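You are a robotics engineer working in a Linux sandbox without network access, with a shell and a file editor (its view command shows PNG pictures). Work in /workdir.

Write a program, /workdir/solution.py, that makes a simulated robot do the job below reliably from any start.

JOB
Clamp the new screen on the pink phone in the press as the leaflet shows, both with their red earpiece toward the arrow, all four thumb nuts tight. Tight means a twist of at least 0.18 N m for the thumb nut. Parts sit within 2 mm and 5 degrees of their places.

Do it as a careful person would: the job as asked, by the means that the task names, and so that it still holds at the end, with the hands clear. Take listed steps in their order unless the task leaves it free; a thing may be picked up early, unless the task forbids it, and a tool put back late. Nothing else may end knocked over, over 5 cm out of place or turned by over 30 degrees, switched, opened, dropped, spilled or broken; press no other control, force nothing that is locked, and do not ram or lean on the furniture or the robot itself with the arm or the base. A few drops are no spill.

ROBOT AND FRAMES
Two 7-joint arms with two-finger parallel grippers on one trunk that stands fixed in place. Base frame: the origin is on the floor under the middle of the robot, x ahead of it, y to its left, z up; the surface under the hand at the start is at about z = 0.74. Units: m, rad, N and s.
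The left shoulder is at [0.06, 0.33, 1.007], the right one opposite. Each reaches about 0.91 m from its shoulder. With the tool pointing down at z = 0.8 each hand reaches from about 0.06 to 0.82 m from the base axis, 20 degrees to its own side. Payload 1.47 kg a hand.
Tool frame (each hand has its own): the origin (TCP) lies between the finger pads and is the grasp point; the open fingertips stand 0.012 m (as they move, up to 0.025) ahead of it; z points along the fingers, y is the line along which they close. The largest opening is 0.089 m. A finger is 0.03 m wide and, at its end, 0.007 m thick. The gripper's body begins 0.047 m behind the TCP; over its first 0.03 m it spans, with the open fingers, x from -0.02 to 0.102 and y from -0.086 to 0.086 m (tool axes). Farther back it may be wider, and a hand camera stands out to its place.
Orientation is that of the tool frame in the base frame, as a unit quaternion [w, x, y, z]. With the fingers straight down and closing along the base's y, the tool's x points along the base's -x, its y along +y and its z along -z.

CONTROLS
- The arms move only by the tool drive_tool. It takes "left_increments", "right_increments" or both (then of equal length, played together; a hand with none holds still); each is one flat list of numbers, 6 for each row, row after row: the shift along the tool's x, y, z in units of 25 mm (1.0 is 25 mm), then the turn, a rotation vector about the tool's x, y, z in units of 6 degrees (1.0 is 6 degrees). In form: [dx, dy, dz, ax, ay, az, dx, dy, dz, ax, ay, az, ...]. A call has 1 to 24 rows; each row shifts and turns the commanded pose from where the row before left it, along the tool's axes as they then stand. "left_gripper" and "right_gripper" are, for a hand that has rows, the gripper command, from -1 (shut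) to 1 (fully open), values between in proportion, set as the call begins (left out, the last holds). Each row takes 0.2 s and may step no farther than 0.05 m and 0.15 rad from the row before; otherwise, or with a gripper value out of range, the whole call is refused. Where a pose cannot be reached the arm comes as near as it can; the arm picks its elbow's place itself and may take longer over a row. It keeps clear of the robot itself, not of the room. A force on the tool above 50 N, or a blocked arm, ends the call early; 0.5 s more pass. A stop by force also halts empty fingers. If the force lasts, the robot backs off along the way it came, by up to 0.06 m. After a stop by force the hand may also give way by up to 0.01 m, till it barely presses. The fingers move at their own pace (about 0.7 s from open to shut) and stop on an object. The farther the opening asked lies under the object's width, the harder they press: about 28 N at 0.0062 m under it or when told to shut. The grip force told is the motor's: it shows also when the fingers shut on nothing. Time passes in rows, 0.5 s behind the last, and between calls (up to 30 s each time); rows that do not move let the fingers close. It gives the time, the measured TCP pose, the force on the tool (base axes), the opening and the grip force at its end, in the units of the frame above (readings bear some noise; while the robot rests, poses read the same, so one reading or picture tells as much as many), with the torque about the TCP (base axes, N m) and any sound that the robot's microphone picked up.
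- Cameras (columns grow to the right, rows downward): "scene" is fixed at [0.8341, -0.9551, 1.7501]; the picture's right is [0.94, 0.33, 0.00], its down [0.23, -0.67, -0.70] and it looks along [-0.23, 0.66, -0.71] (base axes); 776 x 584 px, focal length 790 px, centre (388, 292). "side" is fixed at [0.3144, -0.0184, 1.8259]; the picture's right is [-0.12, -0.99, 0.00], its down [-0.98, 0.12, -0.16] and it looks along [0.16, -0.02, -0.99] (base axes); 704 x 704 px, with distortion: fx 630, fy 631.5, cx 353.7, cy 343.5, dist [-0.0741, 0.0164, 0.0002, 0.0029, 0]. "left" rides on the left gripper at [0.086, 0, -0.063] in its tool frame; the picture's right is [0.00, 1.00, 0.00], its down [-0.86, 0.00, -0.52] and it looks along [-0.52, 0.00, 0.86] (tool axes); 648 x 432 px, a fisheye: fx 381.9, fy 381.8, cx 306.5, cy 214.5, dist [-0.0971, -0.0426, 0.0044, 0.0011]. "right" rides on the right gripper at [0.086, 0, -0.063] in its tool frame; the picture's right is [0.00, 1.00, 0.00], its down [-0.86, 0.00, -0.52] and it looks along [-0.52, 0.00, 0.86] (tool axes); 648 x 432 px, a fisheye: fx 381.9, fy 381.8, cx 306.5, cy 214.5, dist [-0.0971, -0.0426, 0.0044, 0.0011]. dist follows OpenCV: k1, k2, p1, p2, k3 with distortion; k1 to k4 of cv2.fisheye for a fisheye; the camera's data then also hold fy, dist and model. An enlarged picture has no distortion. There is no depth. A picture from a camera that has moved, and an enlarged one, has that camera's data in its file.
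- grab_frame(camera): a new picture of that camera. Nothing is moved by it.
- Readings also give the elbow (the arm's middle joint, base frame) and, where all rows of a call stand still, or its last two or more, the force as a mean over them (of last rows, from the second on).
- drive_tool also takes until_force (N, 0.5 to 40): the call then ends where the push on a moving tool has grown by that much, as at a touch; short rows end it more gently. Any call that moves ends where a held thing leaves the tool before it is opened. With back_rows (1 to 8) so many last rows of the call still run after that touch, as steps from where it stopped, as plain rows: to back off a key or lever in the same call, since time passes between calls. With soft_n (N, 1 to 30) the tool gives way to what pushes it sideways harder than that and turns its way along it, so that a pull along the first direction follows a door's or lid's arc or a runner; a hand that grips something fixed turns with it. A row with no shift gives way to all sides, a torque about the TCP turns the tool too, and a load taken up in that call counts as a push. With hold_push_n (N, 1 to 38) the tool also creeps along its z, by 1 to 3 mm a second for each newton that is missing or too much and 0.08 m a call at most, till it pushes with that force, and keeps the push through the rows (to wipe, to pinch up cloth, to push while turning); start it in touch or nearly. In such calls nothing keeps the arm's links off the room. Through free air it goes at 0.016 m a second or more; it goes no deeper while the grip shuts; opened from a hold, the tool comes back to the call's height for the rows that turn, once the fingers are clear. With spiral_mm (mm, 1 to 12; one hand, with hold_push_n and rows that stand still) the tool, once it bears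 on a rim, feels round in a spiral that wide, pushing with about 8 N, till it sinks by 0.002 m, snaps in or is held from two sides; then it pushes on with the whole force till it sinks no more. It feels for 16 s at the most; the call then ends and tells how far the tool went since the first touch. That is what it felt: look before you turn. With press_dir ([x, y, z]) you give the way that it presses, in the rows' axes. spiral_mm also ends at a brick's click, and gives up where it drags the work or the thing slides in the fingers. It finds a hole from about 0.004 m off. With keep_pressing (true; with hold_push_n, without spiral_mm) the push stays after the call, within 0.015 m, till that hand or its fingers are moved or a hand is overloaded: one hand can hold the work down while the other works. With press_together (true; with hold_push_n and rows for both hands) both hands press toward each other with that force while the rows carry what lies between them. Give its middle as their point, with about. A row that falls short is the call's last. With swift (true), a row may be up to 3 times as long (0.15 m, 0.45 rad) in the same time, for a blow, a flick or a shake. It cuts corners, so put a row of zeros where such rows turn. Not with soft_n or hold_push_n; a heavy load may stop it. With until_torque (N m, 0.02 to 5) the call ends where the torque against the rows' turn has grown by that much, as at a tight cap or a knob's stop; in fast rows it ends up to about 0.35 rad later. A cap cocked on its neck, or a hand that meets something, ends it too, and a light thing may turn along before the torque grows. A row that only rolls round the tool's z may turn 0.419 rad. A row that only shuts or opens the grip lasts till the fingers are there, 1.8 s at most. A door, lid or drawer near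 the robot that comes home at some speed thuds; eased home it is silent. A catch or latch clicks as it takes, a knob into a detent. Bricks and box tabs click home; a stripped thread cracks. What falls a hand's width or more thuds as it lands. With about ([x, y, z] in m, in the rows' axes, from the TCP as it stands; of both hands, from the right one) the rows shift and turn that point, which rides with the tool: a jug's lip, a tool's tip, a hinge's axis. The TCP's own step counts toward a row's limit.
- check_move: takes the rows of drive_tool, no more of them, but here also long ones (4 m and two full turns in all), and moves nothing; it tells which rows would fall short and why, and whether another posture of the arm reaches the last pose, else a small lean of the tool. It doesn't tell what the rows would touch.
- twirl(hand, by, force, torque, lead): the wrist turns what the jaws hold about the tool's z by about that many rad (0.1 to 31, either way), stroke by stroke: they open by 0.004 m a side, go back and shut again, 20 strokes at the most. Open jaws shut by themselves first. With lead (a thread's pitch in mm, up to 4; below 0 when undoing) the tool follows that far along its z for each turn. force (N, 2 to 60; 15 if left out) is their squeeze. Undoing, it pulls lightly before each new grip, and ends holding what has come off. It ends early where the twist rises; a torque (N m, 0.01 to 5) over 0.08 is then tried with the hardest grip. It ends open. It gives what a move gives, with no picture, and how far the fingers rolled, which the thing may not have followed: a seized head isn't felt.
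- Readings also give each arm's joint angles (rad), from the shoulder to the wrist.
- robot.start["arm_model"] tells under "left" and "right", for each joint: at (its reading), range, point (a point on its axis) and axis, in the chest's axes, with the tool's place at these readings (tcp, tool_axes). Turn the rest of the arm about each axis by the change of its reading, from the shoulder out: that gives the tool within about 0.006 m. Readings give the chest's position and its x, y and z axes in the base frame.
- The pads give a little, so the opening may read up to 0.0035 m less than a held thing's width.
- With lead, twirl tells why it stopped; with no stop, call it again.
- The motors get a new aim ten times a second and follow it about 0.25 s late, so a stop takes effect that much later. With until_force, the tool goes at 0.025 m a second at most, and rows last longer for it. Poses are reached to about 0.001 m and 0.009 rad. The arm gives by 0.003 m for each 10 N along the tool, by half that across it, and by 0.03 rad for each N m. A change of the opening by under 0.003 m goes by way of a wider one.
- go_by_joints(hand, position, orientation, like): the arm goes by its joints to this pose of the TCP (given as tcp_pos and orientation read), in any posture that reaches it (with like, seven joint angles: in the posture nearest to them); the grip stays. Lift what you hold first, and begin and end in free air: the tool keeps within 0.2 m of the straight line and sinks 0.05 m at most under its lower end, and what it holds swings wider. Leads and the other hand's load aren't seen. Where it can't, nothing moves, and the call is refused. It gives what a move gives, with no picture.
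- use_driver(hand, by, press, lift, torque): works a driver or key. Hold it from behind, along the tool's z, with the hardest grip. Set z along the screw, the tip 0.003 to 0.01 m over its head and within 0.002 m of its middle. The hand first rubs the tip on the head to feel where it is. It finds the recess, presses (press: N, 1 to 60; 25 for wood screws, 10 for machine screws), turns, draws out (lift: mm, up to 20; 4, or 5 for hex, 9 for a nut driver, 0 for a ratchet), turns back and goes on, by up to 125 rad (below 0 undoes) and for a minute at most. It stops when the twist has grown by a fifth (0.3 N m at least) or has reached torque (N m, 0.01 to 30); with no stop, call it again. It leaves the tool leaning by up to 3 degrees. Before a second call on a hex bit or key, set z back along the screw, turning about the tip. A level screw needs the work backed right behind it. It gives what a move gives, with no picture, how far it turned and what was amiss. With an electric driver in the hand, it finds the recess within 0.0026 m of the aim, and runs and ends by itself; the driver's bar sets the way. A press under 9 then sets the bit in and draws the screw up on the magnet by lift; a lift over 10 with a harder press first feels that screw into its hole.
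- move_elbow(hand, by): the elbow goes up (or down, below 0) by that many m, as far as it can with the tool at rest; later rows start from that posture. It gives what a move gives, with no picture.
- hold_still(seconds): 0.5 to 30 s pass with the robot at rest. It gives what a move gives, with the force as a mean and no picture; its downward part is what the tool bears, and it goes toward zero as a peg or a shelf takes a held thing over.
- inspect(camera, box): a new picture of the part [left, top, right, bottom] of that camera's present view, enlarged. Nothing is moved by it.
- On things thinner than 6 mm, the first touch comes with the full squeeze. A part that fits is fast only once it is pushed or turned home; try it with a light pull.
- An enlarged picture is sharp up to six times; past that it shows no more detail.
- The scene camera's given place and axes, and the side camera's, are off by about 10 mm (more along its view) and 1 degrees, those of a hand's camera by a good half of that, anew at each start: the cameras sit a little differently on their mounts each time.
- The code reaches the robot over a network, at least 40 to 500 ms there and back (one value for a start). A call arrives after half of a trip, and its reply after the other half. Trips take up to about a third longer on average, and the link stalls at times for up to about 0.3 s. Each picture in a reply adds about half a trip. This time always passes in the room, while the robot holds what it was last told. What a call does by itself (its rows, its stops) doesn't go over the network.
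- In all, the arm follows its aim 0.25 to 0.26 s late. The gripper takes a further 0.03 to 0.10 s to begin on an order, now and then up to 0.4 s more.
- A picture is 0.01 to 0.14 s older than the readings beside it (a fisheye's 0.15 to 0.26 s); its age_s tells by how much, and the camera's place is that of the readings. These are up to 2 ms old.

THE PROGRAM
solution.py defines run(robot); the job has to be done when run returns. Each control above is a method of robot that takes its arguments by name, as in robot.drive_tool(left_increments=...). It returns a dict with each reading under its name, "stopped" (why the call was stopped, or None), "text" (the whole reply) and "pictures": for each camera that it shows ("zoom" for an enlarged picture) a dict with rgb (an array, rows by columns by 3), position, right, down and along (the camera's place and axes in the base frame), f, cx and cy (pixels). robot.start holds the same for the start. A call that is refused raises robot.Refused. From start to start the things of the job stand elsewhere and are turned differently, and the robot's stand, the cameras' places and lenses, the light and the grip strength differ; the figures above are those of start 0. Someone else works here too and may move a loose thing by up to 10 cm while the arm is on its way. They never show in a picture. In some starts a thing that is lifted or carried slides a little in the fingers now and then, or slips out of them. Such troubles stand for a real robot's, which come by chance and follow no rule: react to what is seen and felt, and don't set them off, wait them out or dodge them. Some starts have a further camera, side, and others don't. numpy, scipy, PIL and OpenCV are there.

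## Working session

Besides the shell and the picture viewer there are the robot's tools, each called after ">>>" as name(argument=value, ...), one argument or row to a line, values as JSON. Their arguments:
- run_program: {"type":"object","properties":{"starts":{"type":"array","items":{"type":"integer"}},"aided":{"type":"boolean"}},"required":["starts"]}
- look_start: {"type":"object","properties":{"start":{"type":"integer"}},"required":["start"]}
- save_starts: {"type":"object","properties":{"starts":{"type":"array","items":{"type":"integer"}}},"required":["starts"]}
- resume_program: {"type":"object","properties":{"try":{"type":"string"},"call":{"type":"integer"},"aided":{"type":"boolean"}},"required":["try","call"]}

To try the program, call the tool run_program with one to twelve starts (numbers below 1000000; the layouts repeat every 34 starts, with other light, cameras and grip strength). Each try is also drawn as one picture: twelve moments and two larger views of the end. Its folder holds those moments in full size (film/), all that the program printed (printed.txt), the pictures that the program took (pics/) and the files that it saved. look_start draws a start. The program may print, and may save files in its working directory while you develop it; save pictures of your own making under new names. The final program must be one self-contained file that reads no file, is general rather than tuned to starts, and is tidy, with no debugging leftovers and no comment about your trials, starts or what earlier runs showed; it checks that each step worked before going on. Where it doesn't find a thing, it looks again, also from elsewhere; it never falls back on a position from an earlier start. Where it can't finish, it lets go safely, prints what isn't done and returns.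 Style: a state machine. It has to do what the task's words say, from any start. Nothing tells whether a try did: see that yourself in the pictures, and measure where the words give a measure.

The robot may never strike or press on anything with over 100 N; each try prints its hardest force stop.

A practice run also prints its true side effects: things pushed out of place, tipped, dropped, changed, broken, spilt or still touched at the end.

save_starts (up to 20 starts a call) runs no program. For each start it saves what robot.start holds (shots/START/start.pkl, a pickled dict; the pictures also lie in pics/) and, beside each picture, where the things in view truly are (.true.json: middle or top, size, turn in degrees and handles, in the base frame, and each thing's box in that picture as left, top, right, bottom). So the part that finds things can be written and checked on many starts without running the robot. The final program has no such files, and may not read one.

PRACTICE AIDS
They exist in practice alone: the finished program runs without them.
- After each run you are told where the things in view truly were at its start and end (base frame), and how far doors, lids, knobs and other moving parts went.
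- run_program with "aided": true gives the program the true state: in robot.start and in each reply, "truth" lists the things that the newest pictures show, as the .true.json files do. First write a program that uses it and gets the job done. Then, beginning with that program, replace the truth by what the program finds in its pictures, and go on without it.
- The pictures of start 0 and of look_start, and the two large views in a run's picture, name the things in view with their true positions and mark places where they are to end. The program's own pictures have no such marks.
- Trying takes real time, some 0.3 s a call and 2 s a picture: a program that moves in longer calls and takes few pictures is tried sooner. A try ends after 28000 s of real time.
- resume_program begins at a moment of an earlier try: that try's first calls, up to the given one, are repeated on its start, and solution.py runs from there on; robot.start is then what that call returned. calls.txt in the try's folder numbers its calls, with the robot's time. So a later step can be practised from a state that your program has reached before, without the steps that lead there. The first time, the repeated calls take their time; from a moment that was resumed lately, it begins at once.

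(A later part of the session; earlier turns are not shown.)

```bash
cd /workdir && cat src/b_bench.py src/c_arm.py src/d_plan.py
```

```text
# ---------------------------------------------------------------- the bench as a height map

COLOUR_HEIGHTS = np.array([0, 6, 21, 50, 26, 13, 21, 21, 24, 30]) * MM


def inside(polygon, margin=0.0):
    """The cells of the grid that lie within a margin of the convex hull of some points."""
    cells = np.zeros(GRID.shape[:2], np.uint8)
    corners = np.round((polygon[:, :2] - GRID_ORIGIN) / CELL * 16).astype(np.int32)
    cv2.fillConvexPoly(cells, cv2.convexHull(corners), 1, shift=4)
    return grown(cells, margin) > 0


def grown(image, margin):
    size = 2 * int(round(margin / CELL)) + 1
    return cv2.dilate(image, cv2.getStructuringElement(cv2.MORPH_ELLIPSE, (size, size)))


def look_up(image, points):
    cells = np.round((points[..., :2] - GRID_ORIGIN) / CELL).astype(int)
    return image[np.clip(cells[..., 1], 0, image.shape[0] - 1),
                 np.clip(cells[..., 0], 0, image.shape[1] - 1)]


class Bench:
    """What lies where on the bench: a colour map, and the press and leaflet as solids."""

    def __init__(self):
        self.z = BENCH_Z
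        self.labels = np.full(GRID.shape[:2], UNSEEN, np.uint8)
        self.detail = np.zeros(GRID.shape[:2])
        self.press = None
        self.leaflet = None     # origin in the middle of its front edge, x toward its back
        self.fitted = []        # kind and pose of each part that is in the press

    def take_in(self, view, allowed=True, ageing=0.6):
        """Copy a view's colours into the map wherever it shows the bench well enough."""
        points = at_height(GRID, self.z + BOARD_HEIGHT)
        labels = cv2.medianBlur(view.colours(points), 3)
        rays = view.pose[:3, 3] - points
        detail = rays[..., 2] / (rays ** 2).sum(-1)
        self.detail *= ageing
        better = allowed & (labels != UNSEEN) & (detail > self.detail)
        self.labels[better], self.detail[better] = labels[better], detail[better]

    def covered_by(self, kind, pose, view):
        """The cells that a thing stands on, or hides in a view."""
        points, eye = apply(pose, kind.hull), view.pose[:3, 3]
        stretch = (eye[2] - self.z - BOARD_HEIGHT) / (eye[2] - points[:, 2:])
        return inside(np.vstack([points, eye + (points - eye) * stretch]), 3 * MM)

    def find_leaflet(self):
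        """Find the leaflet: a long straight edge with the mat before it and print behind it."""
        half = LEAFLET_HALF_WIDTH / MM
        patches = [(strip(6, 18, half - 4), [], LIGHT, True),
                   (strip(18, 150, half - 4), [], MAT, False),
                   (strip(-12, -2, half), [], MAT, True),
                   (strip(-2, 10, half + 20), [strip(-9, 19, half + 6)], MAT, True)]
        score, yaw = match_pattern(patches, self.labels, np.arange(-30, 31, 2) * DEG)
        cell = np.unravel_index(score.argmax(), score.shape)
        if score[cell] > 0.75:
            self.leaflet = frame((*GRID[cell], self.z), (0, 0, yaw[cell]))

    def leaflet_corners(self):
        return apply(self.leaflet, np.array([
            (x, side * LEAFLET_HALF_WIDTH, z) for side in (1, -1)
            for x, z in [(0, 0), (LEAFLET_DEPTH, 0), (LEAFLET_DEPTH, LEAFLET_HEIGHT)]]))

    def leaflet_gap(self, points):
        """How far the nearest of some points is from the leaflet's slope and sides."""
        x, y, z = apply(inv(self.leaflet), points).T
        before = (z * LEAFLET_DEPTH - x * LEAFLET_HEIGHT) / np.hypot(LEAFLET_DEPTH, LEAFLET_HEIGHT)
        return np.maximum(before, np.abs(y) - LEAFLET_HALF_WIDTH).min()

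    def in_sight(self, view):
        """The cells of the work area that the leaflet does not hide in a view."""
        corners, eye = self.leaflet_corners(), view.pose[:3, 3]
        drop = np.maximum(eye[2] - corners[:, 2:], 0.1 * (eye[2] - self.z))
        shadow = eye + (corners - eye) * (eye[2] - self.z) / drop
        near = np.abs(GRID[..., 1] - self.press[1, 3]) < 0.62
        return near & ~inside(np.vstack([corners, shadow]))

    def heights(self, without=None):
        """The top of everything but the leaflet, leaving out the colours of some cells."""
        heights = COLOUR_HEIGHTS[self.labels]
        if without is not None:
            heights[without] = 0
        heights[inside(self.leaflet_corners(), 4 * MM)] = 2 * MM
        base = apply(self.press, PRESS.hull)
        heights[inside(base, 4 * MM)] = 0
        heights[inside(base, 1 * MM)] = PRESS.height
        solids = [apply(pose, at_height(kind.outline, kind.height)) for kind, pose in self.fitted]
        solids += [apply(pose, at_height(polygon, z)) for kind, pose in self.fitted
                   for polygon, z, _ in kind.marks if z > kind.height]
        solids += [apply(self.press, at_height(disc(3) + place, top))
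                   for places, top in ((PINS, PIN_TOP), (STUDS, STUD_TOP)) for place in places]
        for points in solids:
            cells = inside(points)
            heights[cells] = np.maximum(heights[cells], points[:, 2].max() - self.z)
        return (heights + self.z).astype(np.float32)


# ---------------------------------------------------------------- an arm

DOWN = np.diag([-1.0, 1.0, -1.0, 1.0])      # the fingers straight down, at yaw zero
WRIST_BACK, WRIST_ASIDE = 0.2467, 0.076     # from the TCP to the middle of the wrist
REACH = 0.646                               # from the shoulder to the middle of the wrist
WRIST_TURNS = (35 * DEG, 325 * DEG)         # the tool's yaw against the arm, clear of the stops
FULL_OPENING = 0.0889
HALF_FINGER = 15 * MM


class Trouble(Exception):
    """A step did not go as planned."""


def fingertip(opening):
    """How far the fingertips stand ahead of the TCP; they swing forward as they close."""
    return np.sqrt(0.055 ** 2 - (opening / 2 - 0.0089) ** 2) - 0.0298


def finger_points(opening):
    tip, half = fingertip(opening), opening / 2
    return np.array([(x, side * (half + out * MM), tip - back * MM) for side in (1, -1)
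                     for x in np.linspace(-HALF_FINGER, HALF_FINGER, 7)
                     for out, back in [(0, 0), (3.5, 0), (7, 0), (0, 12), (9, 12), (11, 25)]])


def body_points(opening):
    """Points on the finger links, the camera, the gripper's body and the wrist."""
    tip, half = fingertip(opening), opening / 2
    points = [(x, side * (half + out), tip - back) for side in (1, -1) for x in (-0.015, 0.015)
              for out, back in [(0.025, 0.04), (0.042, 0.055), (0.042, 0.07)]]
    points += list(product((0.04, 0.07, 0.104), (-0.022, 0.022), (-0.047, -0.1)))
    points += [(radius * np.cos(a), 1.15 * radius * np.sin(a), z) for a in np.arange(12) * 30 * DEG
               for radius, z in [(0.04, -0.08), (0.045, -0.13), (0.05, -0.19), (0.055, -0.26)]]
    return np.array(points)


def split(tool):
    """A tool pose as its place, its lean from the vertical and its yaw."""
    axis = np.cross((0, 0, -1), tool[:3, 2])
    lean = axis * np.arctan2(norm(axis), -tool[2, 2]) / max(norm(axis), 1e-9)
    upright = frame(turn=-lean) @ tool @ DOWN
    return tool[:3, 3], lean, np.arctan2(upright[1, 0], upright[0, 0])


def joined(place, lean, yaw):
    return frame(place, lean) @ yawed(yaw) @ DOWN


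def backed(tool, length):
    return tool @ frame((0, 0, -length))


class Arm:
    def __init__(self, robot, hand):
        self.robot, self.hand, self.reading = robot, hand, robot.start
        self.side = 1 if hand == 'left' else -1
        self.shoulder = np.add(robot.start['chest position'],
                               robot.start['arm_model'][hand]['point'][0])
        self.home = joined(self.shoulder + (0.5, self.side * 0.19, -0.06), np.zeros(3), np.pi)
        self.camera = Camera(robot.start['pictures'][hand], self.tool)
        self.load = None        # the kind in the fingers
        self.hold = None        # its pose in the tool's frame

    def read(self, name):
        return self.reading[f'{self.hand}_{name}']

    @property
    def tool(self):
        w, x, y, z = self.read('orientation')
        return frame(self.read('tcp_pos'), Rotation.from_quat((x, y, z, w)).as_rotvec())

    @property
    def opening(self):
        return self.read('opening')

    @property
    def is_twisted(self):
        """Whether the upper arm or the forearm is rolled over, which costs reach."""
        joints = self.read('joint angles')
        return abs(joints[2]) > 1.4 or abs(joints[4]) > 1.8

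    def untwist(self):
        like = [-self.side * self.bearing(self.tool), 0.3, 0, 1.6, 0, 1.3,
                self.wrist_turn(self.tool) - np.pi]
        self.reading = self.robot.go_by_joints(hand=self.hand, position=self.read('tcp_pos'),
                                               orientation=self.read('orientation'), like=like)

    def stretch(self, tool):
        """The distance from the shoulder to the wrist that a tool pose takes."""
        x, y, z = apply(inv(backed(tool, WRIST_BACK)), self.shoulder)
        return np.hypot(z, np.hypot(x, y) - WRIST_ASIDE)

    def bearing(self, tool):
        x, y, _ = backed(tool, WRIST_BACK)[:3, 3] - self.shoulder
        return np.arctan2(y, x)

    def wrist_turn(self, tool):
        return self.side * (split(tool)[2] - self.bearing(tool)) % (2 * np.pi)

    def reaches(self, tool, spare=0.0):
        return (0.25 < self.stretch(tool) <= REACH - spare
                and WRIST_TURNS[0] < self.wrist_turn(tool) < WRIST_TURNS[1])

    def drawn_in(self, tool):
        """The pose, shifted toward the shoulder as far as the arm's reach demands."""
        inward = -np.array([np.cos(self.bearing(tool)), np.sin(self.bearing(tool)), 0])
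        for _ in range(150):
            if self.stretch(tool) <= REACH:
                break
            tool = frame(inward * 2 * MM) @ tool
        return tool

    def sweep(self, start, goal):
        """The poses from start to goal, with the wrist turning the way that avoids its stops."""
        now = self.read('joint angles')[6] + np.pi
        turn = now + (self.wrist_turn(start) - now + np.pi) % (2 * np.pi) - np.pi
        (place, lean, yaw), (place_to, lean_to, _) = split(start), split(goal)
        yaw_to = (yaw + self.side * (self.wrist_turn(goal) - turn)
                  + self.bearing(goal) - self.bearing(start))
        count = int(max(distance(start, goal) / 0.03,
                        (abs(yaw_to - yaw) + norm(lean_to - lean)) / 0.12)) + 1
        return [self.drawn_in(joined(place + (place_to - place) * t, lean + (lean_to - lean) * t,
                                     yaw + (yaw_to - yaw) * t))
                for t in np.linspace(0, 1, count + 1)]

    def follow(self, poses, step=0.04, **options):
        """Drive through the poses; returns whether a touch that was asked for ended the move."""
        rows, aims, last = [], [], self.tool
        for pose in poses:
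            move = inv(last) @ pose
            count = int(max(norm(move[:3, 3]) / step, norm(turn_of(move)) / 0.14)) + 1
            turn = turn_of(move) / count
            rows += [np.r_[frame(turn=-k * turn)[:3, :3] @ move[:3, 3] / count / 0.025,
                           turn / (6 * DEG)] for k in range(count)]
            aims += [last @ frame(move[:3, 3] * (k + 1) / count, turn * (k + 1))
                     for k in range(count)]
            last = pose
        for first in range(0, len(rows), 24):
            options[f'{self.hand}_increments'] = np.ravel(rows[first:first + 24]).tolist()
            self.reading = self.robot.drive_tool(**options)
            if self.load and self.opening < self.load.width - 8 * MM:
                name, self.load = self.load.name, None
                raise Trouble(f'the {name} has left the fingers')
            if self.reading['stopped']:
                if {'until_force', 'hold_push_n'} & set(options):
                    return True
                raise Trouble(f"the {self.hand} arm stopped: {self.reading['stopped']}")
            if 'hold_push_n' not in options and not close(self.tool, aims[:first + 24][-1], 0.02):
                raise Trouble(f'the {self.hand} arm cannot follow its way')
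        return False

    def settle(self, goal, within=0.4 * MM, **options):
        """Close in on a pose by the readings; returns whether a touch came first."""
        for attempt in range(10):
            miss = inv(self.tool) @ goal
            shift, turn = miss[:3, 3], turn_of(miss)
            allowed = within * (1 + 0.15 * attempt)
            if norm(shift * (1, 1, 0.6)) < allowed and norm(turn) < 18 * allowed:
                break
            gain = 0.75 if attempt else 1.0
            if self.follow([self.tool @ frame(gain * shift, gain * turn)], **options):
                return True
        if distance(self.tool, goal) > 3 * MM + within:
            raise Trouble(f'the {self.hand} arm falls short of its aim')
        return False

    def open_to(self, opening):
        command = float(np.clip(2 * opening / FULL_OPENING - 1, -1, 1))
        self.load = None
        self.reading = self.robot.drive_tool(**{f'{self.hand}_increments': [0.0] * 6,
                                                f'{self.hand}_gripper': command})

    def view_of(self, picture):
        return View(picture, self.camera, self.read('tcp_pos'), self.opening)

    def look(self):
        self.reading = self.robot.hold_still(seconds=0.5)
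        return self.view_of(self.robot.grab_frame(camera=self.hand)['pictures'][self.hand])

    def look_closely(self, kind, pose, margin):
        """An enlarged view of a thing that is expected at a pose."""
        self.reading = self.robot.hold_still(seconds=0.5)
        rays = apply(inv(self.tool @ self.camera.mount) @ pose, kind.hull)
        pixels = to_pixels(self.camera.lens, rays)
        pad = margin * self.camera.lens['f'] / norm(rays, axis=1).mean()
        size = self.camera.size
        half = np.minimum(np.ptp(pixels, axis=0).max() / 2 + pad, size / 2)
        middle = np.clip((pixels.min(0) + pixels.max(0)) / 2, half, size - half)
        box = [int(v) for v in (*(middle - half), *(middle + half))]
        return self.view_of(self.robot.inspect(camera=self.hand, box=box)['pictures']['zoom'])


# ---------------------------------------------------------------- planning

HOVER = 0.07            # from where a thing is looked at before it is grasped
FINGER_ROOM = 4.5 * MM  # between each open finger and the thing
LOOSE_TOP = 45 * MM     # no loose thing stands higher over the bench, wherever it is moved
NUT_LEAN = 8 * DEG      # the wrist can still turn a nut while it leans this much


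class Obstacles:
    """The bench's heights, widened for the fingers, for the hand's body and for travel."""

    def __init__(self, bench, without=None):
        heights = bench.heights(without)
        self.bench = bench
        self.near, self.wide = grown(heights, 2 * MM), grown(heights, 8 * MM)
        self.far = np.maximum(grown(heights, 18 * MM), bench.z + LOOSE_TOP)

    def finger_gap(self, tool, opening):
        points = apply(tool, finger_points(opening))
        return (points[:, 2] - look_up(self.near, points)).min()

    def leaflet_gap(self, tool, opening):
        return self.bench.leaflet_gap(apply(tool, hand_points(opening)))

    def body_is_clear(self, tool, opening):
        points = apply(tool, body_points(opening))
        return ((points[:, 2] - look_up(self.wide, points)).min() > 4 * MM
                and self.leaflet_gap(tool, opening) > 3 * MM)

    def way_is_clear(self, poses, points):
        swept = np.vstack([apply(pose, points) for pose in poses])
        return min((swept[:, 2] - look_up(self.far, swept)).min(),
                   self.bench.leaflet_gap(swept)) > 12 * MM


def hand_points(opening):
    return np.vstack([finger_points(opening), body_points(opening)])


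def route(arm, goal, obstacles):
    """The lowest clear way to a pose: up, across and down."""
    start, points = arm.tool, hand_points(arm.opening)
    if arm.load:
        points = np.vstack([points, apply(arm.hold, arm.load.hull)])
    for z in min(start[2, 3], goal[2, 3]) + np.arange(0, 0.4, 0.005):
        across = arm.sweep(*(arm.drawn_in(raised(end, max(0, z - end[2, 3])))
                             for end in (start, goal)))
        between = [(a + b) / 2 for a, b in zip(across, across[1:])]
        if obstacles.way_is_clear(across + between, points):
            return across + [goal]
    raise Trouble('there is no clear way')


def viewpoints(arm, target, obstacles, count):
    """Tool poses that look at a point from directions as unlike as the arm can reach."""
    points, options = hand_points(FULL_OPENING), []
    for yaw, pitch, roll in product(range(0, 360, 20), (-10, 10, 30), (-18, 0, 18)):
        turned = yawed(yaw * DEG) @ DOWN @ frame(turn=(roll * DEG, pitch * DEG, 0))
        camera = turned @ arm.camera.mount
        for length in (0.22, 0.27, 0.32):
            tool = frame(target - camera[:3, 3] - length * camera[:3, 2]) @ turned
            if arm.reaches(tool, 0.015) and obstacles.way_is_clear([raised(tool, -0.02)], points):
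                cost = 4 * length + 0.1 * (tilt_of(tool) - camera[2, 2])
                options.append((np.r_[2 * tool[2, :2], tool[:2, 0]], cost, tool))
                break
    chosen = []
    while options and len(chosen) < count:
        chosen.append(max(options, key=lambda option: min(
            [norm(option[0] - other[0]) for other in chosen] + [2]) - option[1]))
        options = [option for option in options if option is not chosen[-1]]
    return sorted((tool for _, _, tool in chosen), key=arm.wrist_turn)


def plan_seating(arm, kind, hold, seats, obstacles, spare=0.0):
    """The seat that suits this arm and hold best; None if none does."""
    middle = apply(hold, np.array([0, 0, 0.6 * kind.height]))
    if kind is NUT and (tilt_of(hold) > NUT_LEAN or norm(middle[:2]) > 2 * MM):
        return None     # a nut has to lie on the axis that the wrist turns about
    tool_in_part, opening, options = inv(hold), kind.width + 2 * FINGER_ROOM, []
    for seat in seats:
        tool = seat @ tool_in_part
        turn = abs(arm.wrist_turn(tool) - np.pi)
        if not arm.reaches(raised(tool, 0.012), spare) or (kind is NUT and turn > 50 * DEG):
            continue
        if obstacles.finger_gap(tool, opening) > -2 * MM and obstacles.body_is_clear(tool, opening):
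            # Far studs go first, while it is still open which arm brings the next nut.
            far = norm(seat[:3, 3] - arm.shoulder) if kind is NUT else 0
            options.append((turn + 40 * max(0.0, arm.stretch(tool) - 0.63) - 30 * far, seat))
    return min(options, key=lambda option: option[0])[1] if options else None


def grips(kind):
    """Ways to take a kind: cost, the fingertips' frame at its underside, their lowest level."""
    if kind not in (NUT, PLATE):
        for yaw, shift in product((0, np.pi), (0, 7, -7, 15, -15, 30, -30)):
            yield abs(shift) / 12, yawed(yaw) @ DOWN @ frame((shift * MM, 0, 0)), kind.levels[0]
        return
    for yaw in np.arange(0, 360, 10) * DEG:
        for shift in (0, 4, -4, 8, -8):
            yield abs(shift) / 4, yawed(yaw) @ DOWN @ frame((shift * MM, 0, 0)), kind.levels[0]
        for lean in np.outer((3, 6, 12, 20, 30, 40, 50, 60), (DEG, -DEG)).ravel():
            # A steep hand grips with its fingers' lower corners, a little beyond the middle.
            shift = np.sign(lean) * 9 * MM if abs(lean) > 15 * DEG else 0.0
            tips = (yawed(yaw) @ DOWN @ frame((4 * MM * np.sin(lean), 0, 0), (0, lean, 0))
                    @ frame((shift, 0, 0)))
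            corner = (HALF_FINGER - abs(shift)) * np.sin(abs(lean))
            yield (abs(lean) / (12 * DEG) + 200 * abs(shift), tips,
                   max(kind.levels[0], corner + 1.5 * MM))


def fit_grip(kind, pose, tips, lowest, obstacles):
    """The tool's pose for a grip, raised over what lies beside the thing, and what that costs."""
    wide = kind.width + 2 * FINGER_ROOM
    tool = backed(pose @ raised(tips, lowest), fingertip(kind.width))
    lift = max(0.0, 0.5 * MM - min(obstacles.finger_gap(tool, opening)
                                   for opening in (wide, kind.width)))
    if tilt_of(tool) > 63 * DEG or lowest + lift > kind.levels[1]:
        return tool, np.inf
    tool = raised(tool, lift)
    way = [backed(tool, back) for back in np.linspace(0, HOVER, 6)]
    if not all(obstacles.body_is_clear(step, wide) and obstacles.finger_gap(step, wide) > 0
               for step in way):
        return tool, np.inf
    return tool, (4 * (lowest + lift - kind.levels[0]) / (kind.levels[1] - kind.levels[0])
                  + 250 * max(0.0, 0.02 - obstacles.leaflet_gap(tool, wide)))


def plan_grasp(arms, kind, pose, seats, obstacles, failed, inertia):
    """The best arm and tool pose to take a thing with, avoiding grasps that have failed.

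    Inertia is the cost of leaving the place where the hand hovers now.
    """
    best = (np.inf, None, None)
    for cost, tips, lowest in sorted(grips(kind), key=lambda grip: grip[0]):
        if cost > best[0]:
            break
        tool, extra = fit_grip(kind, pose, tips, lowest, obstacles)
        for arm in arms:
            if cost + extra > best[0] or not (arm.reaches(tool)
                                              and arm.reaches(backed(tool, HOVER / 3))):
                continue
            total = (cost + extra + 0.5 * abs(arm.wrist_turn(tool) - np.pi)
                     + 40 * max(0.0, arm.stretch(tool) - 0.6)
                     + 60 * max(0.0, -arm.side * tool[1, 3] - 0.18)
                     + inertia * (not close(arm.tool, backed(tool, HOVER), 0.03))
                     + 6 * sum(hand is arm and close(other, tool, 0.03) for hand, other in failed))
            if total < best[0]:
                direct = plan_seating(arm, kind, inv(tool) @ pose, seats, obstacles, 8 * MM)
                best = min(best, (total + 5 * (direct is None), arm, tool), key=lambda p: p[0])
    if best[1] is None:
        raise Trouble(f'the {kind.name} lies where no grasp fits')
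    return best[1:]


def plan_nut_grip(arms, nut):
    """The first arm that reaches a nut on its stud, and its tool pose, leaning only if it must."""
    middle = nut[:3, 3] + (0, 0, 0.6 * NUT.height)
    for lean, arm in product(np.arange(0, NUT_LEAN, DEG), arms):
        turned = joined(middle, np.zeros(3), arm.bearing(frame(middle)) + np.pi)
        tool = backed(turned @ frame(turn=(0, lean, 0)), fingertip(NUT.width) - 4.5 * MM)
        if arm.reaches(tool, 0.01):
            return arm, tool
    raise Trouble('no arm reaches a stud')


def plan_setting_aside(arm, arms, bench, obstacles):
    """A pose on the bare mat for what the arm holds, within easy reach of both arms."""
    room = cv2.distanceTransform((bench.heights() < bench.z + MM).astype(np.uint8),
                                 cv2.DIST_L2, 5)[::5, ::5] * CELL
    shoulders = np.array([other.shoulder[:2] for other in arms])
    for margin in (0.04, 0.025, 0.01):
        places = GRID[::5, ::5][room > arm.load.radius + margin]
        for place in sorted(places, key=lambda p: norm(p - arm.tool[:2, 3])):
            if norm(place - shoulders, axis=1).max() > 0.66 or abs(place[1]) > 0.18:
                continue
            for yaw in sorted(range(-180, 180, 20), key=abs):
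                pose = frame((*place, bench.z), turn_of(bench.press)) @ yawed(yaw * DEG)
                tool = pose @ inv(arm.hold)
                if (arm.reaches(tool, 0.02) and abs(arm.wrist_turn(tool) - np.pi) < 120 * DEG
                        and arm.stretch(tool) > 0.35
                        and obstacles.body_is_clear(raised(tool, 4 * MM), arm.opening)):
                    return pose
    raise Trouble(f'there is no free place for the {arm.load.name}')
```

```bash
cd /workdir && cat src/e_job.py
```

```text
# ---------------------------------------------------------------- the job

class State(Enum):
    SURVEY = auto()
    CALIBRATE = auto()
    NEXT_PART = auto()
    FIND = auto()
    APPROACH = auto()
    GRASP = auto()
    CARRY = auto()
    SET_ASIDE = auto()
    SEAT = auto()
    REGRIP_NUT = auto()
    START_NUT = auto()
    RUN_DOWN = auto()
    CHECK = auto()
    TIGHTEN = auto()
    PROVE = auto()
    RECOVER = auto()
    GIVE_UP = auto()
    PARK = auto()
    END = auto()


SETBACKS_A_PART = 14
SNUG_TWIST, TIGHT_TWIST, PROOF_TWIST = 0.06, 0.27, 0.25     # N m
CONFIRMED = 0.4         # the share of a thing's edges that a view must show


class Job:
    """The state machine: each state is a method that returns the next state."""

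    def __init__(self, robot):
        self.robot = robot
        self.arms = [Arm(robot, hand) for hand in ('left', 'right')]
        self.bench = Bench()
        self.views = []         # the wide views so far
        self.vacated = []       # places seen to be empty, with the number of views by then
        self.failed = []        # arm and tool pose of each grasp that failed
        self.setbacks = 0
        self.calibrated = False
        self.kind = None        # the part in work
        self.pose = None        # where it is believed to be
        self.tool = None        # the pose planned for the tool
        self.seat_pose = None   # where it is to go
        self.tight = set()      # the studs whose nuts have proved tight

    def run(self):
        state = State.SURVEY
        while state is not State.END:
            try:
                state = getattr(self, state.name.lower())()
            except (Trouble, self.robot.Refused) as trouble:
                print(f'{state.name}: {trouble}')
                self.setbacks += 1
                state = {State.GIVE_UP: State.PARK, State.PARK: State.END}.get(state, State.RECOVER)
            if self.setbacks > SETBACKS_A_PART:
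                self.setbacks = 0
                state = State.GIVE_UP
        missing = [kind.name for kind in STACK[len(self.bench.fitted):]]
        if len(self.tight) < len(STUDS):
            missing.append(f'{len(STUDS) - len(self.tight)} tight thumb nuts')
        print('not done: ' + ', '.join(missing) if missing else 'the screen is clamped')

    # ------------------------------------------------------------ moving

    def move(self, arm, goal):
        arm.follow(route(arm, goal, Obstacles(self.bench)))
        if arm.read('elbow')[2] < arm.shoulder[2] - 0.03:
            arm.reading = self.robot.move_elbow(hand=arm.hand, by=0.15)
        arm.settle(goal, 4 * MM)

    def go_home(self, arm):
        try:
            if not close(arm.tool, arm.home, 0.03):
                self.move(arm, arm.home)
        finally:
            if arm.is_twisted and arm.tool[2, 3] > self.bench.z + 0.17:
                arm.untwist()

    def travel(self, arm, goal):
        """Bring an arm to a pose, after the other one has made room."""
        for other in self.arms:
            if other is not arm or (arm.is_twisted and not arm.load):
                self.go_home(other)
        self.arm = arm
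        self.move(arm, goal)

    def lower(self, pose, force, beyond=2 * MM):
        """Lower what is held toward a pose until it touches."""
        self.arm.follow([raised(self.arm.tool, -self.gap(pose) - beyond)], step=2 * MM,
                        until_force=force)

    def gap(self, pose):
        """How far what is held is above a pose."""
        return (self.arm.tool @ self.arm.hold)[2, 3] - pose[2, 3]

    def let_go(self, back=0.06):
        """Open the fingers a little and draw back along them."""
        arm = self.arm
        arm.open_to(self.kind.width + 2 * FINGER_ROOM)
        arm.follow([arm.drawn_in(backed(arm.tool, length)) for length in (0.015, back)], step=0.02)

    def straddle(self, nut):
        """Bring open fingers round a nut that is on its stud."""
        arm, tool = plan_nut_grip(sorted(self.arms, key=lambda arm: arm is not self.arm), nut)
        self.travel(arm, arm.drawn_in(backed(tool, 0.03)))
        arm.open_to(NUT.width + 3 * FINGER_ROOM)
        arm.settle(backed(tool, 0.015), 1.5 * MM)
        if arm.settle(tool, 0.5 * MM, step=5 * MM, until_force=5):
            raise Trouble('the fingers met something beside a nut')

    def twirl(self, angle, twist):
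        """Turn a nut by an angle, or until it resists with a twist."""
        arm = self.arm
        for _ in range(8):
            arm.reading = self.robot.twirl(hand=arm.hand, by=float(np.clip(angle, 0.5, 31)),
                                           force=15, torque=twist, lead=PITCH / MM)
            angle -= abs(arm.reading['fingers rolled'])
            if angle < 1 or arm.reading['stopped']:
                break

    # ------------------------------------------------------------ the press

    def nuts(self):
        return [pose for kind, pose in self.bench.fitted if kind is NUT]

    def on_studs(self, height):
        return [self.bench.press @ frame((*place, height)) for place in STUDS]

    def stack_height(self):
        return PRESS.height + sum(kind.height for kind, _ in self.bench.fitted if kind is not NUT)

    def seats(self):
        """The poses in which the part in work may go into the press."""
        if self.kind is NUT:
            free = [tip for tip in self.on_studs(STUD_TOP)
                    if all(distance(tip, nut) > 0.03 for nut in self.nuts())]
            return [tip @ yawed(yaw * DEG) for tip in free for yaw in range(0, 360, 30)]
        return [self.bench.press @ frame((0, 0, self.stack_height()), (0, 0, k * np.pi))
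                for k in range(self.kind.symmetry)]

    def stud_under(self, pose):
        """The tip of the free stud that a nut in this pose is on, if any."""
        for tip in self.seats() if self.kind is NUT and tilt_of(pose) < 7 * DEG else []:
            x, y, z = (inv(tip) @ pose)[:3, 3]
            if np.hypot(x, y) < 2.5 * MM and -10 * MM < z < 4 * MM:
                return tip
        return None

    # ------------------------------------------------------------ looking

    def remember(self, view):
        bench, allowed = self.bench, True
        if self.calibrated:
            allowed = bench.in_sight(view)
            for kind, pose in bench.fitted:
                allowed &= ~bench.covered_by(kind, pose, view)
        bench.take_in(view, allowed)
        self.views.append(view)
        return view

    def spot(self, view):
        """Where a view shows the part in work, on the bench or astray on the press.

        Of several, the one near the place where it was last known counts.
        """
        kind, bench = self.kind, self.bench
        on_bench = bench.in_sight(view)
        for nut in self.nuts():
            on_bench &= ~bench.covered_by(NUT, nut, view)
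        levels = [(BOARD_HEIGHT / 2 if kind in (NUT, PLATE) else 10 * MM, on_bench)]
        if self.pose is not None:
            levels.append((max(self.stack_height() + 3 * MM, PIN_TOP),
                           inside(apply(bench.press, PRESS.hull), kind.radius)))
        age = next(k for k, other in enumerate(self.views) if other is view)
        taken = self.nuts() + [place for place, count in self.vacated if age < count]
        found = []
        for level, allowed in levels:
            for score, rough in search(kind, view, bench.z + level, allowed):
                pose, share = fit(kind, rough, view, 10 * MM, 5 * MM, 5 * DEG)
                away = 0 if self.pose is None else norm((pose - self.pose)[:2, 3])
                if (share > 0.3 and score + share > 1.2
                        and all(distance(place, pose) > 0.02 for place in taken)):
                    found.append((score + share - 10 * max(0.0, away - 0.02), pose))
        return max(found, key=lambda item: item[0])[1] if found else None

    def measure(self, guess, view, others=()):
        """Fit the part in work closely; if it does not lie as guessed, try the other guesses."""
        kind = self.kind
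        best = fit_closely(kind, guess, view)
        if kind is NUT:
            middle = apply(guess, np.array([0, 0, NUT.height / 2]))
            others = [*others, *(frame(middle, (0, 0, yaw * DEG)) @ frame(turn=(0, tilt * DEG, 0))
                                 @ frame((0, 0, -NUT.height / 2))
                                 for tilt, yaw in product((25, 55, 90), range(0, 360, 45)))]
        if others and best[1] < (0.75 if kind is NUT else 0.55):
            other, _ = max((fit(kind, other, view, 7 * MM, tip=20 * DEG) for other in others),
                           key=share_of)
            best = max(best, fit_closely(kind, other, view), key=share_of)
        pose, share = best
        if kind in (PHONE, SCREEN) and not shows_earpiece(kind, pose, view):
            turned = fit_closely(kind, pose @ yawed(np.pi), view)
            pose, share = turned if shows_earpiece(kind, turned[0], view) else best
        if share < CONFIRMED:
            raise Trouble(f'the {kind.name} is not where it was expected')
        return pose

    def measure_lying(self, guess):
        """See how the part lies; a nut that seems all but level is level."""
        tilted = [guess @ frame(turn=np.multiply(turn, DEG)) for turn in
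                  product((-15, 0, 15), (-15, 0, 15), (0,))]
        pose = self.measure(guess, self.arm.look_closely(self.kind, guess, 12 * MM), tilted)
        return frame(pose[:3, 3]) if self.kind is NUT and pose[2, 2] > np.cos(4 * DEG) else pose

    def measure_hold(self):
        """See how the part sits in the fingers, where it may have slid or swung."""
        arm = self.arm
        view = arm.look_closely(self.kind, arm.tool @ arm.hold, 14 * MM)
        tips = frame((0, 0, fingertip(self.kind.width) - 3 * MM))
        slid = [view.tool @ tips @ frame((shift * MM, 0, 0), (0, swing * DEG, 0)) @ inv(tips)
                @ arm.hold for shift, swing in product((-12, 0, 12), (-24, -10, 0, 10, 24))]
        self.pose = self.measure(view.tool @ arm.hold, view, slid)
        arm.hold = inv(view.tool) @ self.pose

    # ------------------------------------------------------------ states

    def survey(self):
        """Find the press and the leaflet roughly."""
        everywhere = np.ones(GRID.shape[:2], bool)
        found = [(score, *fit(PRESS, rough, view, 10 * MM, 4 * MM, 2 * DEG))
                 for view in [self.remember(arm.look()) for arm in self.arms]
                 for score, rough in search(PRESS, view, BENCH_Z, everywhere)[:3]]
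        score, pose, share = max(found, key=lambda f: 2 * f[0] + f[2], default=(0, None, 0))
        self.bench.find_leaflet()
        if score < 0.85 or share < 0.5 or self.bench.leaflet is None:
            raise Trouble('the press or the leaflet is not in sight')
        yaw = np.arctan2(pose[1, 0], pose[0, 0])
        self.bench.press = frame((*pose[:2, 3], BENCH_Z), (0, 0, yaw))
        return State.CALIBRATE

    def calibrate(self):
        """Look at the press from several sides with each hand, and adjust cameras and press."""
        bench, enlarged = self.bench, []
        for arm in self.arms:
            self.go_home(arm)
        for arm in self.arms[::-1]:
            for tool in viewpoints(arm, bench.press[:3, 3], Obstacles(bench), 5):
                self.travel(arm, tool)
                enlarged.append(arm.look_closely(PRESS, bench.press, 20 * MM))
                self.views.append(arm.look())
        for _ in range(2):
            bench.press, error = calibrate(enlarged, bench.press)
        if error > 0.3 * MM:
            raise Trouble('the views of the press do not agree')
        bench.z, bench.detail[:] = bench.press[2, 3], 0
        for view in self.views:
            bench.take_in(view, ageing=1.0)
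        bench.find_leaflet()
        self.calibrated = True
        return State.NEXT_PART

    def next_part(self):
        parts = STACK + [NUT] * len(STUDS)
        self.setbacks, self.failed, self.pose = 0, [], None
        if len(self.bench.fitted) == len(parts):
            return State.TIGHTEN
        self.kind = parts[len(self.bench.fitted)]
        return State.FIND

    def new_views(self):
        """Look over the bench patch by patch, beginning where the part was last known."""
        last = self.bench.press if self.pose is None else self.pose
        patches = [np.array([x, y, self.bench.z])
                   for x, y in product((0.4, 0.6, 0.8), np.linspace(-0.35, 0.45, 5))]
        for place in sorted(patches + [last[:3, 3]], key=lambda p: norm(p - last[:3, 3])):
            arm = min(self.arms, key=lambda arm: norm(place - arm.shoulder))
            for tool in viewpoints(arm, place, Obstacles(self.bench), 1):
                self.travel(arm, tool)
                yield self.remember(arm.look())

    def find(self):
        """Seek the part in the views so far, newest first, then in new ones."""
        for view in chain(self.views[::-1], self.new_views()):
            pose = self.spot(view)
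            if pose is not None:
                self.pose = pose
                return State.APPROACH
        raise Trouble(f'the {self.kind.name} is nowhere in sight')

    def approach(self):
        """Hover over the part and measure it there, until the planned grasp lies right ahead."""
        kind, bench, view = self.kind, self.bench, None
        for _ in range(5):
            if self.stud_under(self.pose) is not None:
                return State.REGRIP_NUT
            # What lies round the part counts only once it has been seen from nearby.
            without = (bench.covered_by(kind, self.pose, view) if view
                       else inside(apply(self.pose, kind.hull), 0.07))
            arm, self.tool = plan_grasp(self.arms, kind, self.pose, self.seats(),
                                        Obstacles(bench, without), self.failed, 2 if view else 0)
            hover = arm.drawn_in(backed(self.tool, HOVER))
            if view and arm is self.arm and close(arm.tool, hover, 0.03):
                return State.GRASP
            self.travel(arm, hover)
            view = self.remember(arm.look())
            pose = self.spot(view)
            if pose is None or distance(pose, self.pose) > 0.03:
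                self.vacated.append((self.pose, len(self.views) - 1))
                if pose is None:
                    raise Trouble(f'the {kind.name} is no longer there')
                self.pose, view = pose, None
            else:
                self.pose = self.measure_lying(pose)
        raise Trouble(f'no steady view of the {kind.name}')

    def grasp(self):
        """Make sure that the part is still there, take it and lift it."""
        arm, kind = self.arm, self.kind
        self.failed.append((arm, self.tool))
        arm.open_to(kind.width + 2 * FINGER_ROOM)
        arm.settle(backed(self.tool, 0.025), 0.8 * MM, until_force=5)
        seen = self.measure_lying(self.pose)
        if norm((seen - self.pose)[:2, 3]) > 3.5 * MM:
            raise Trouble(f'the {kind.name} has been moved')
        if arm.settle(self.tool, 0.5 * MM, step=3 * MM, until_force=4):
            # Leave room for the fingertips, which swing forward as they close.
            arm.follow([backed(arm.tool, fingertip(kind.width) - fingertip(arm.opening) + 0.5 * MM)])
            tips = apply(inv(self.pose) @ arm.tool, np.array([0, 0, fingertip(kind.width)]))
            if tips[2] > kind.levels[1] + MM and distance(arm.tool, self.tool) > 3 * MM:
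                raise Trouble(f'the fingers met something beside the {kind.name}')
        arm.open_to(0)
        if abs(arm.opening - kind.width) > 4 * MM:
            raise Trouble(f'the fingers did not close on the {kind.name}')
        arm.load, arm.hold = kind, inv(arm.tool) @ self.pose
        self.vacated.append((self.pose, len(self.views)))
        lifted = raised(arm.tool, 0.008)
        clear = backed(lifted, 0.017 + 0.05 * np.sin(tilt_of(lifted)))
        if arm.follow([arm.drawn_in(lifted), arm.drawn_in(clear)], step=5 * MM, until_force=15):
            arm.open_to(kind.width + 2 * FINGER_ROOM)
            raise Trouble(f'the {kind.name} is held fast')
        self.failed.pop()
        return State.CARRY

    def carry(self):
        """Decide by the hold whether the part can go straight to the press."""
        arm = self.arm
        try:
            self.measure_hold()
        except Trouble:
            return State.SET_ASIDE
        self.seat_pose = plan_seating(arm, self.kind, arm.hold, self.seats(), Obstacles(self.bench))
        return State.SET_ASIDE if self.seat_pose is None else State.SEAT

    def set_aside(self):
        """Put the part down flat where either hand can take it from straight above."""
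        arm = self.arm
        self.setbacks += 1
        pose = plan_setting_aside(arm, self.arms, self.bench, Obstacles(self.bench))
        self.travel(arm, raised(pose, 0.03) @ inv(arm.hold))
        self.lower(pose, 4, 8 * MM)
        self.let_go()
        self.pose = pose
        return State.APPROACH

    def seat(self):
        """Line the part up just over the pins or studs, and lower it home."""
        arm, kind, seat = self.arm, self.kind, self.seat_pose
        entry = self.bench.z + (STUD_TOP if kind in (PLATE, NUT) else PIN_TOP) - seat[2, 3]
        self.travel(arm, raised(seat, entry + 0.012) @ inv(arm.hold))
        self.measure_hold()
        for _ in range(3):
            if plan_seating(arm, kind, arm.hold, [seat], Obstacles(self.bench)) is None:
                self.setbacks += 1
                return State.CARRY
            arm.settle(raised(seat, entry + 3 * MM) @ inv(arm.hold), 0.3 * MM, until_force=4)
            self.measure_hold()
            miss = inv(seat) @ self.pose
            if norm(miss[:2, 3]) < 0.8 * MM and askew(kind, miss) * kind.radius < 1 * MM:
                break
        self.lower(seat, 4 if kind is NUT else 5)
        allowed = 2.5 * MM if kind is NUT else min(3 * MM, entry - 2.3 * MM)
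        for way in ({'soft_n': 1.5}, {'spiral_mm': 3}) if kind is not NUT else ():
            if self.gap(seat) > allowed:
                arm.follow([arm.tool] * 8, hold_push_n=6, press_dir=list(-arm.tool[2, :3]), **way)
                self.measure_hold()
        if abs(self.gap(seat)) > allowed + MM:
            raise Trouble(f'the {kind.name} does not go into its place')
        if kind is NUT:
            return State.START_NUT
        self.let_go()
        return State.CHECK

    def regrip_nut(self):
        """Take hold of a nut that is on its stud but not yet down."""
        self.seat_pose = self.stud_under(self.pose)
        self.setbacks += 1
        self.pose = raised(self.seat_pose, min(0.0, (self.pose - self.seat_pose)[2, 3]))
        self.straddle(self.pose)
        self.arm.open_to(0)
        self.arm.load, self.arm.hold = NUT, inv(self.arm.tool) @ self.pose
        return State.START_NUT

    def start_nut(self):
        """Press and turn the nut onto its thread, and try it with a light pull."""
        arm = self.arm
        arm.follow([arm.tool], hold_push_n=5)
        arm.follow([arm.tool @ yawed(0.7)], hold_push_n=4)
        self.pose = arm.tool @ arm.hold
        if not arm.follow([backed(arm.tool, 9 * MM)], step=1.5 * MM, until_force=3):
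            raise Trouble('the nut has not caught its thread')
        arm.load = None
        return State.RUN_DOWN

    def run_down(self):
        """Turn the nut down, but not onto the plate: one nut alone would tip it."""
        way = min(self.pose[2, 3], self.seat_pose[2, 3]) - self.bench.z - self.stack_height()
        self.twirl((way - 0.7 * MM) / PITCH * 2 * np.pi, SNUG_TWIST)
        self.let_go()
        return State.CHECK

    def check(self):
        """Look whether the part sits in its place."""
        kind, seat = self.kind, self.seat_pose
        place = raised(seat, self.bench.z + self.stack_height() - seat[2, 3])
        view = self.arm.look_closely(kind, place, 12 * MM)
        self.pose = self.measure(place, view, [raised(place, z * MM) for z in (6, 12, 18)])
        miss = inv(place) @ self.pose
        if norm(miss[:2, 3]) > 1.7 * MM or miss[2, 3] > 3 * MM or askew(kind, miss) > 4.5 * DEG:
            if self.stud_under(self.pose) is not None:
                return State.REGRIP_NUT
            raise Trouble(f'the {kind.name} does not sit right')
        if kind in (PHONE, SCREEN) and not shows_earpiece(kind, self.pose, view):
            raise Trouble(f'the {kind.name} shows no earpiece toward the arrow')
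        self.bench.fitted.append((kind, place))
        print(f'the {kind.name} is in place')
        return State.NEXT_PART

    def tighten(self):
        """Go round the nuts crosswise, first snug, then tight."""
        for twist, nut in product((SNUG_TWIST, TIGHT_TWIST), self.on_studs(self.stack_height())):
            self.straddle(nut)
            self.twirl(25, twist)
            self.let_go(0.025)
        return State.PROVE

    def prove(self):
        """Turn each nut on in small steps until the wrist, at rest, reads enough twist."""
        for stud, nut in enumerate(self.on_studs(self.stack_height())):
            if stud in self.tight:
                continue
            self.straddle(nut)
            arm = self.arm
            arm.open_to(0)
            for _ in range(20):
                arm.follow([arm.tool @ yawed(0.06)] * 3)
                twist = -arm.tool[:3, 2] @ arm.read('ft_torque')
                if twist >= PROOF_TWIST:
                    break
            else:
                raise Trouble('a nut is not yet tight')
            print(f'a thumb nut holds {twist:.2f} N m')
            self.tight.add(stud)
            self.let_go(0.025)
        return State.PARK

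    def recover(self):
        """Get the hand clear, and take the work up again from what is now known."""
        arm = self.arm
        if not self.calibrated:
            for arm in self.arms:
                arm.follow([arm.drawn_in(frame((-0.03, -arm.side * 0.02, 0.03)) @ arm.tool)])
            return State.SURVEY
        if arm.load:
            lift = np.clip(self.bench.z + STUD_TOP + 0.012 - (arm.tool @ arm.hold)[2, 3], 0, 0.04)
            if not arm.follow([arm.drawn_in(raised(arm.tool, lift))], step=5 * MM, until_force=15):
                return State.CARRY
        if arm.tool[2, 3] < self.bench.z + 0.13:
            self.let_go(0.08)
        if len(self.nuts()) == len(STUDS):
            return State.TIGHTEN
        self.remember(arm.look())
        return State.FIND

    def give_up(self):
        """Put down what is held."""
        if self.arm.load:
            self.set_aside()
        return State.PARK

    def park(self):
        for arm in self.arms if self.bench.press is not None else ():
            self.go_home(arm)
        return State.END


def askew(kind, miss):
    """The angle by which a part is off its place; a round one may be turned about its axis."""
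    return norm(turn_of(miss)) if kind.symmetry else np.arccos(min(1.0, miss[2, 2]))


def run(robot):
    Job(robot).run()
```

```bash
cd /workdir && cat dev/rig.py dev/off.py dev/log.py; ls dev runs
```

```text
from log import *
MM=1e-3;DEG=np.pi/180
class Robot:
    def __init__(s,start): s.start=pickle.load(open(f'/workdir/shots/{start}/start.pkl','rb')); s.Refused=KeyError
def job_at(run,upto,fitted=5):
    start=int(run.split('start')[1]); J=S.Job(Robot(start)); L=load(run)[:upto+1]; e=L[-1]; B=J.bench
    B.press,B.leaflet=e['press'],e['leaflet']; B.z=B.press[2,3]
    for a in J.arms:
        for x in L:
            if x['hand']==a.hand: a.camera.__dict__.update(x['camera'])
    cams={a.hand:a.camera for a in J.arms}
    for x in L:
        if x['pic'].get('model')=='fisheye':
            v=view(x,cams[x['hand']]); J.views.append(v); B.take_in(v,ageing=1.0 if x['state'] in('survey','calibrate') else 0.6)
    for k in S.STACK[:fitted]:
        J.kind=k; B.fitted.append((k,J.seats()[0]))
    return J,L
def show_map(B,path='/workdir/v/a.png',without=None):
    a=PAL[B.labels]; h=np.clip((B.heights(without)-B.z)/0.06*255,0,255).astype(np.uint8)
    f=lambda im: np.ascontiguousarray(im.transpose(1,0,2)[::-1,::-1])
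    mont.mont([f(a),f(cv2.applyColorMap(h,cv2.COLORMAP_JET))],path,2,800)
import sys,pickle,json,glob,time
sys.path.insert(0,'/workdir'); sys.path.insert(0,'/workdir/src')
import numpy as np,cv2,mont
np.set_printoptions(suppress=True,precision=2,linewidth=220)
def tool_of(r,h):
    from scipy.spatial.transform import Rotation
    q=r[h+'_orientation']; T=np.eye(4); T[:3,:3]=Rotation.from_quat([q[1],q[2],q[3],q[0]]).as_matrix(); T[:3,3]=r[h+'_tcp_pos']; return T
def start_views(S,s):
    st=pickle.load(open(f'/workdir/shots/{s}/start.pkl','rb')); V={}
    for h in ('left','right'):
        T=tool_of(st,h); c=S.Camera(st['pictures'][h],T); V[h]=S.View(st['pictures'][h],c,T[:3,3],st[h+'_opening'])
    return V
def truth(s):
    th={}
    for f in glob.glob(f'/workdir/shots/{s}/pics/*.true.json'):
        for t in json.load(open(f))['things']: th[(t['name'],tuple(t['centre']))]=t
    return list(th.values())
def draw(S,im,kind,pose,view,col=(0,0,255),k=1):
    eye=view.pose[:3,3]
    for local,n,c,when in kind.rim_points:
        P=S.apply(pose,local); o=n@pose[:3,:3].T; keep=when*((eye-P)*o).sum(1)>=0
        for q in view.project(P)[keep]: cv2.circle(im,(int((q[0]+.5)*k*16-8),int((q[1]+.5)*k*16-8)),14,col,-1,cv2.LINE_AA,4)
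PAL=np.array([[120,160,110],[220,220,220],[0,140,0],[255,60,0],[0,200,255],[200,180,255],[140,0,255],[0,0,255],[30,30,30],[128,0,128]],np.uint8)
def yaw(T): return np.degrees(np.arctan2(T[1,0],T[0,0]))
from off import *
import sol as S
def load(run):
    out=[]
    with open(f'/workdir/runs/{run}/views.pkl','rb') as f:
        while True:
            try: out.append(pickle.load(f))
            except EOFError: break
    return out
def view(e,camera=None):
    pic=dict(e['pic']); pic['rgb']=cv2.imdecode(e['png'],1)
    if camera is None:
        camera=S.Camera.__new__(S.Camera); camera.__dict__.update(e['camera'])
    return S.View(pic,camera,e['place'],e['opening'])
def bgr(e): return cv2.imdecode(e['png'],1)[...,::-1].copy()
KINDS={k.name:k for k in S.STACK+[S.NUT]}
if __name__=='__main__':
    L=load(sys.argv[1]); idx=[int(a) for a in sys.argv[4:]] or range(len(L)); ims=[]
    for i in idx:
        im=bgr(L[i]); cv2.putText(im,f"{i} {L[i]['state']} {L[i]['hand']}",(5,22),0,0.8,(0,0,255),2); ims.append(im)
    mont.mont(ims,'/workdir/v/a.png',int(sys.argv[2]),int(sys.argv[3]))
dev:
ba.py
ba_grab.pkl
ba_zoom.pkl
cal0.pkl
exp_base.py
exp_dims.py
geo.py
hooks.py
log.py
off.py
rig.py
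sol.py
t1.py
t2.py
t3.py
t_close.py
t_dims.py
t_fit.py
t_leaf.py
t_nut.py
t_plate.py
t_search.py
t_why.py

runs:
001_start0
003_start0
004_start0
005_start0
006_start0
007_start0
008_start0
009_start0
010_start0
010_start2
010_start6
011_start0
011_start1
011_start4
012_start1
```

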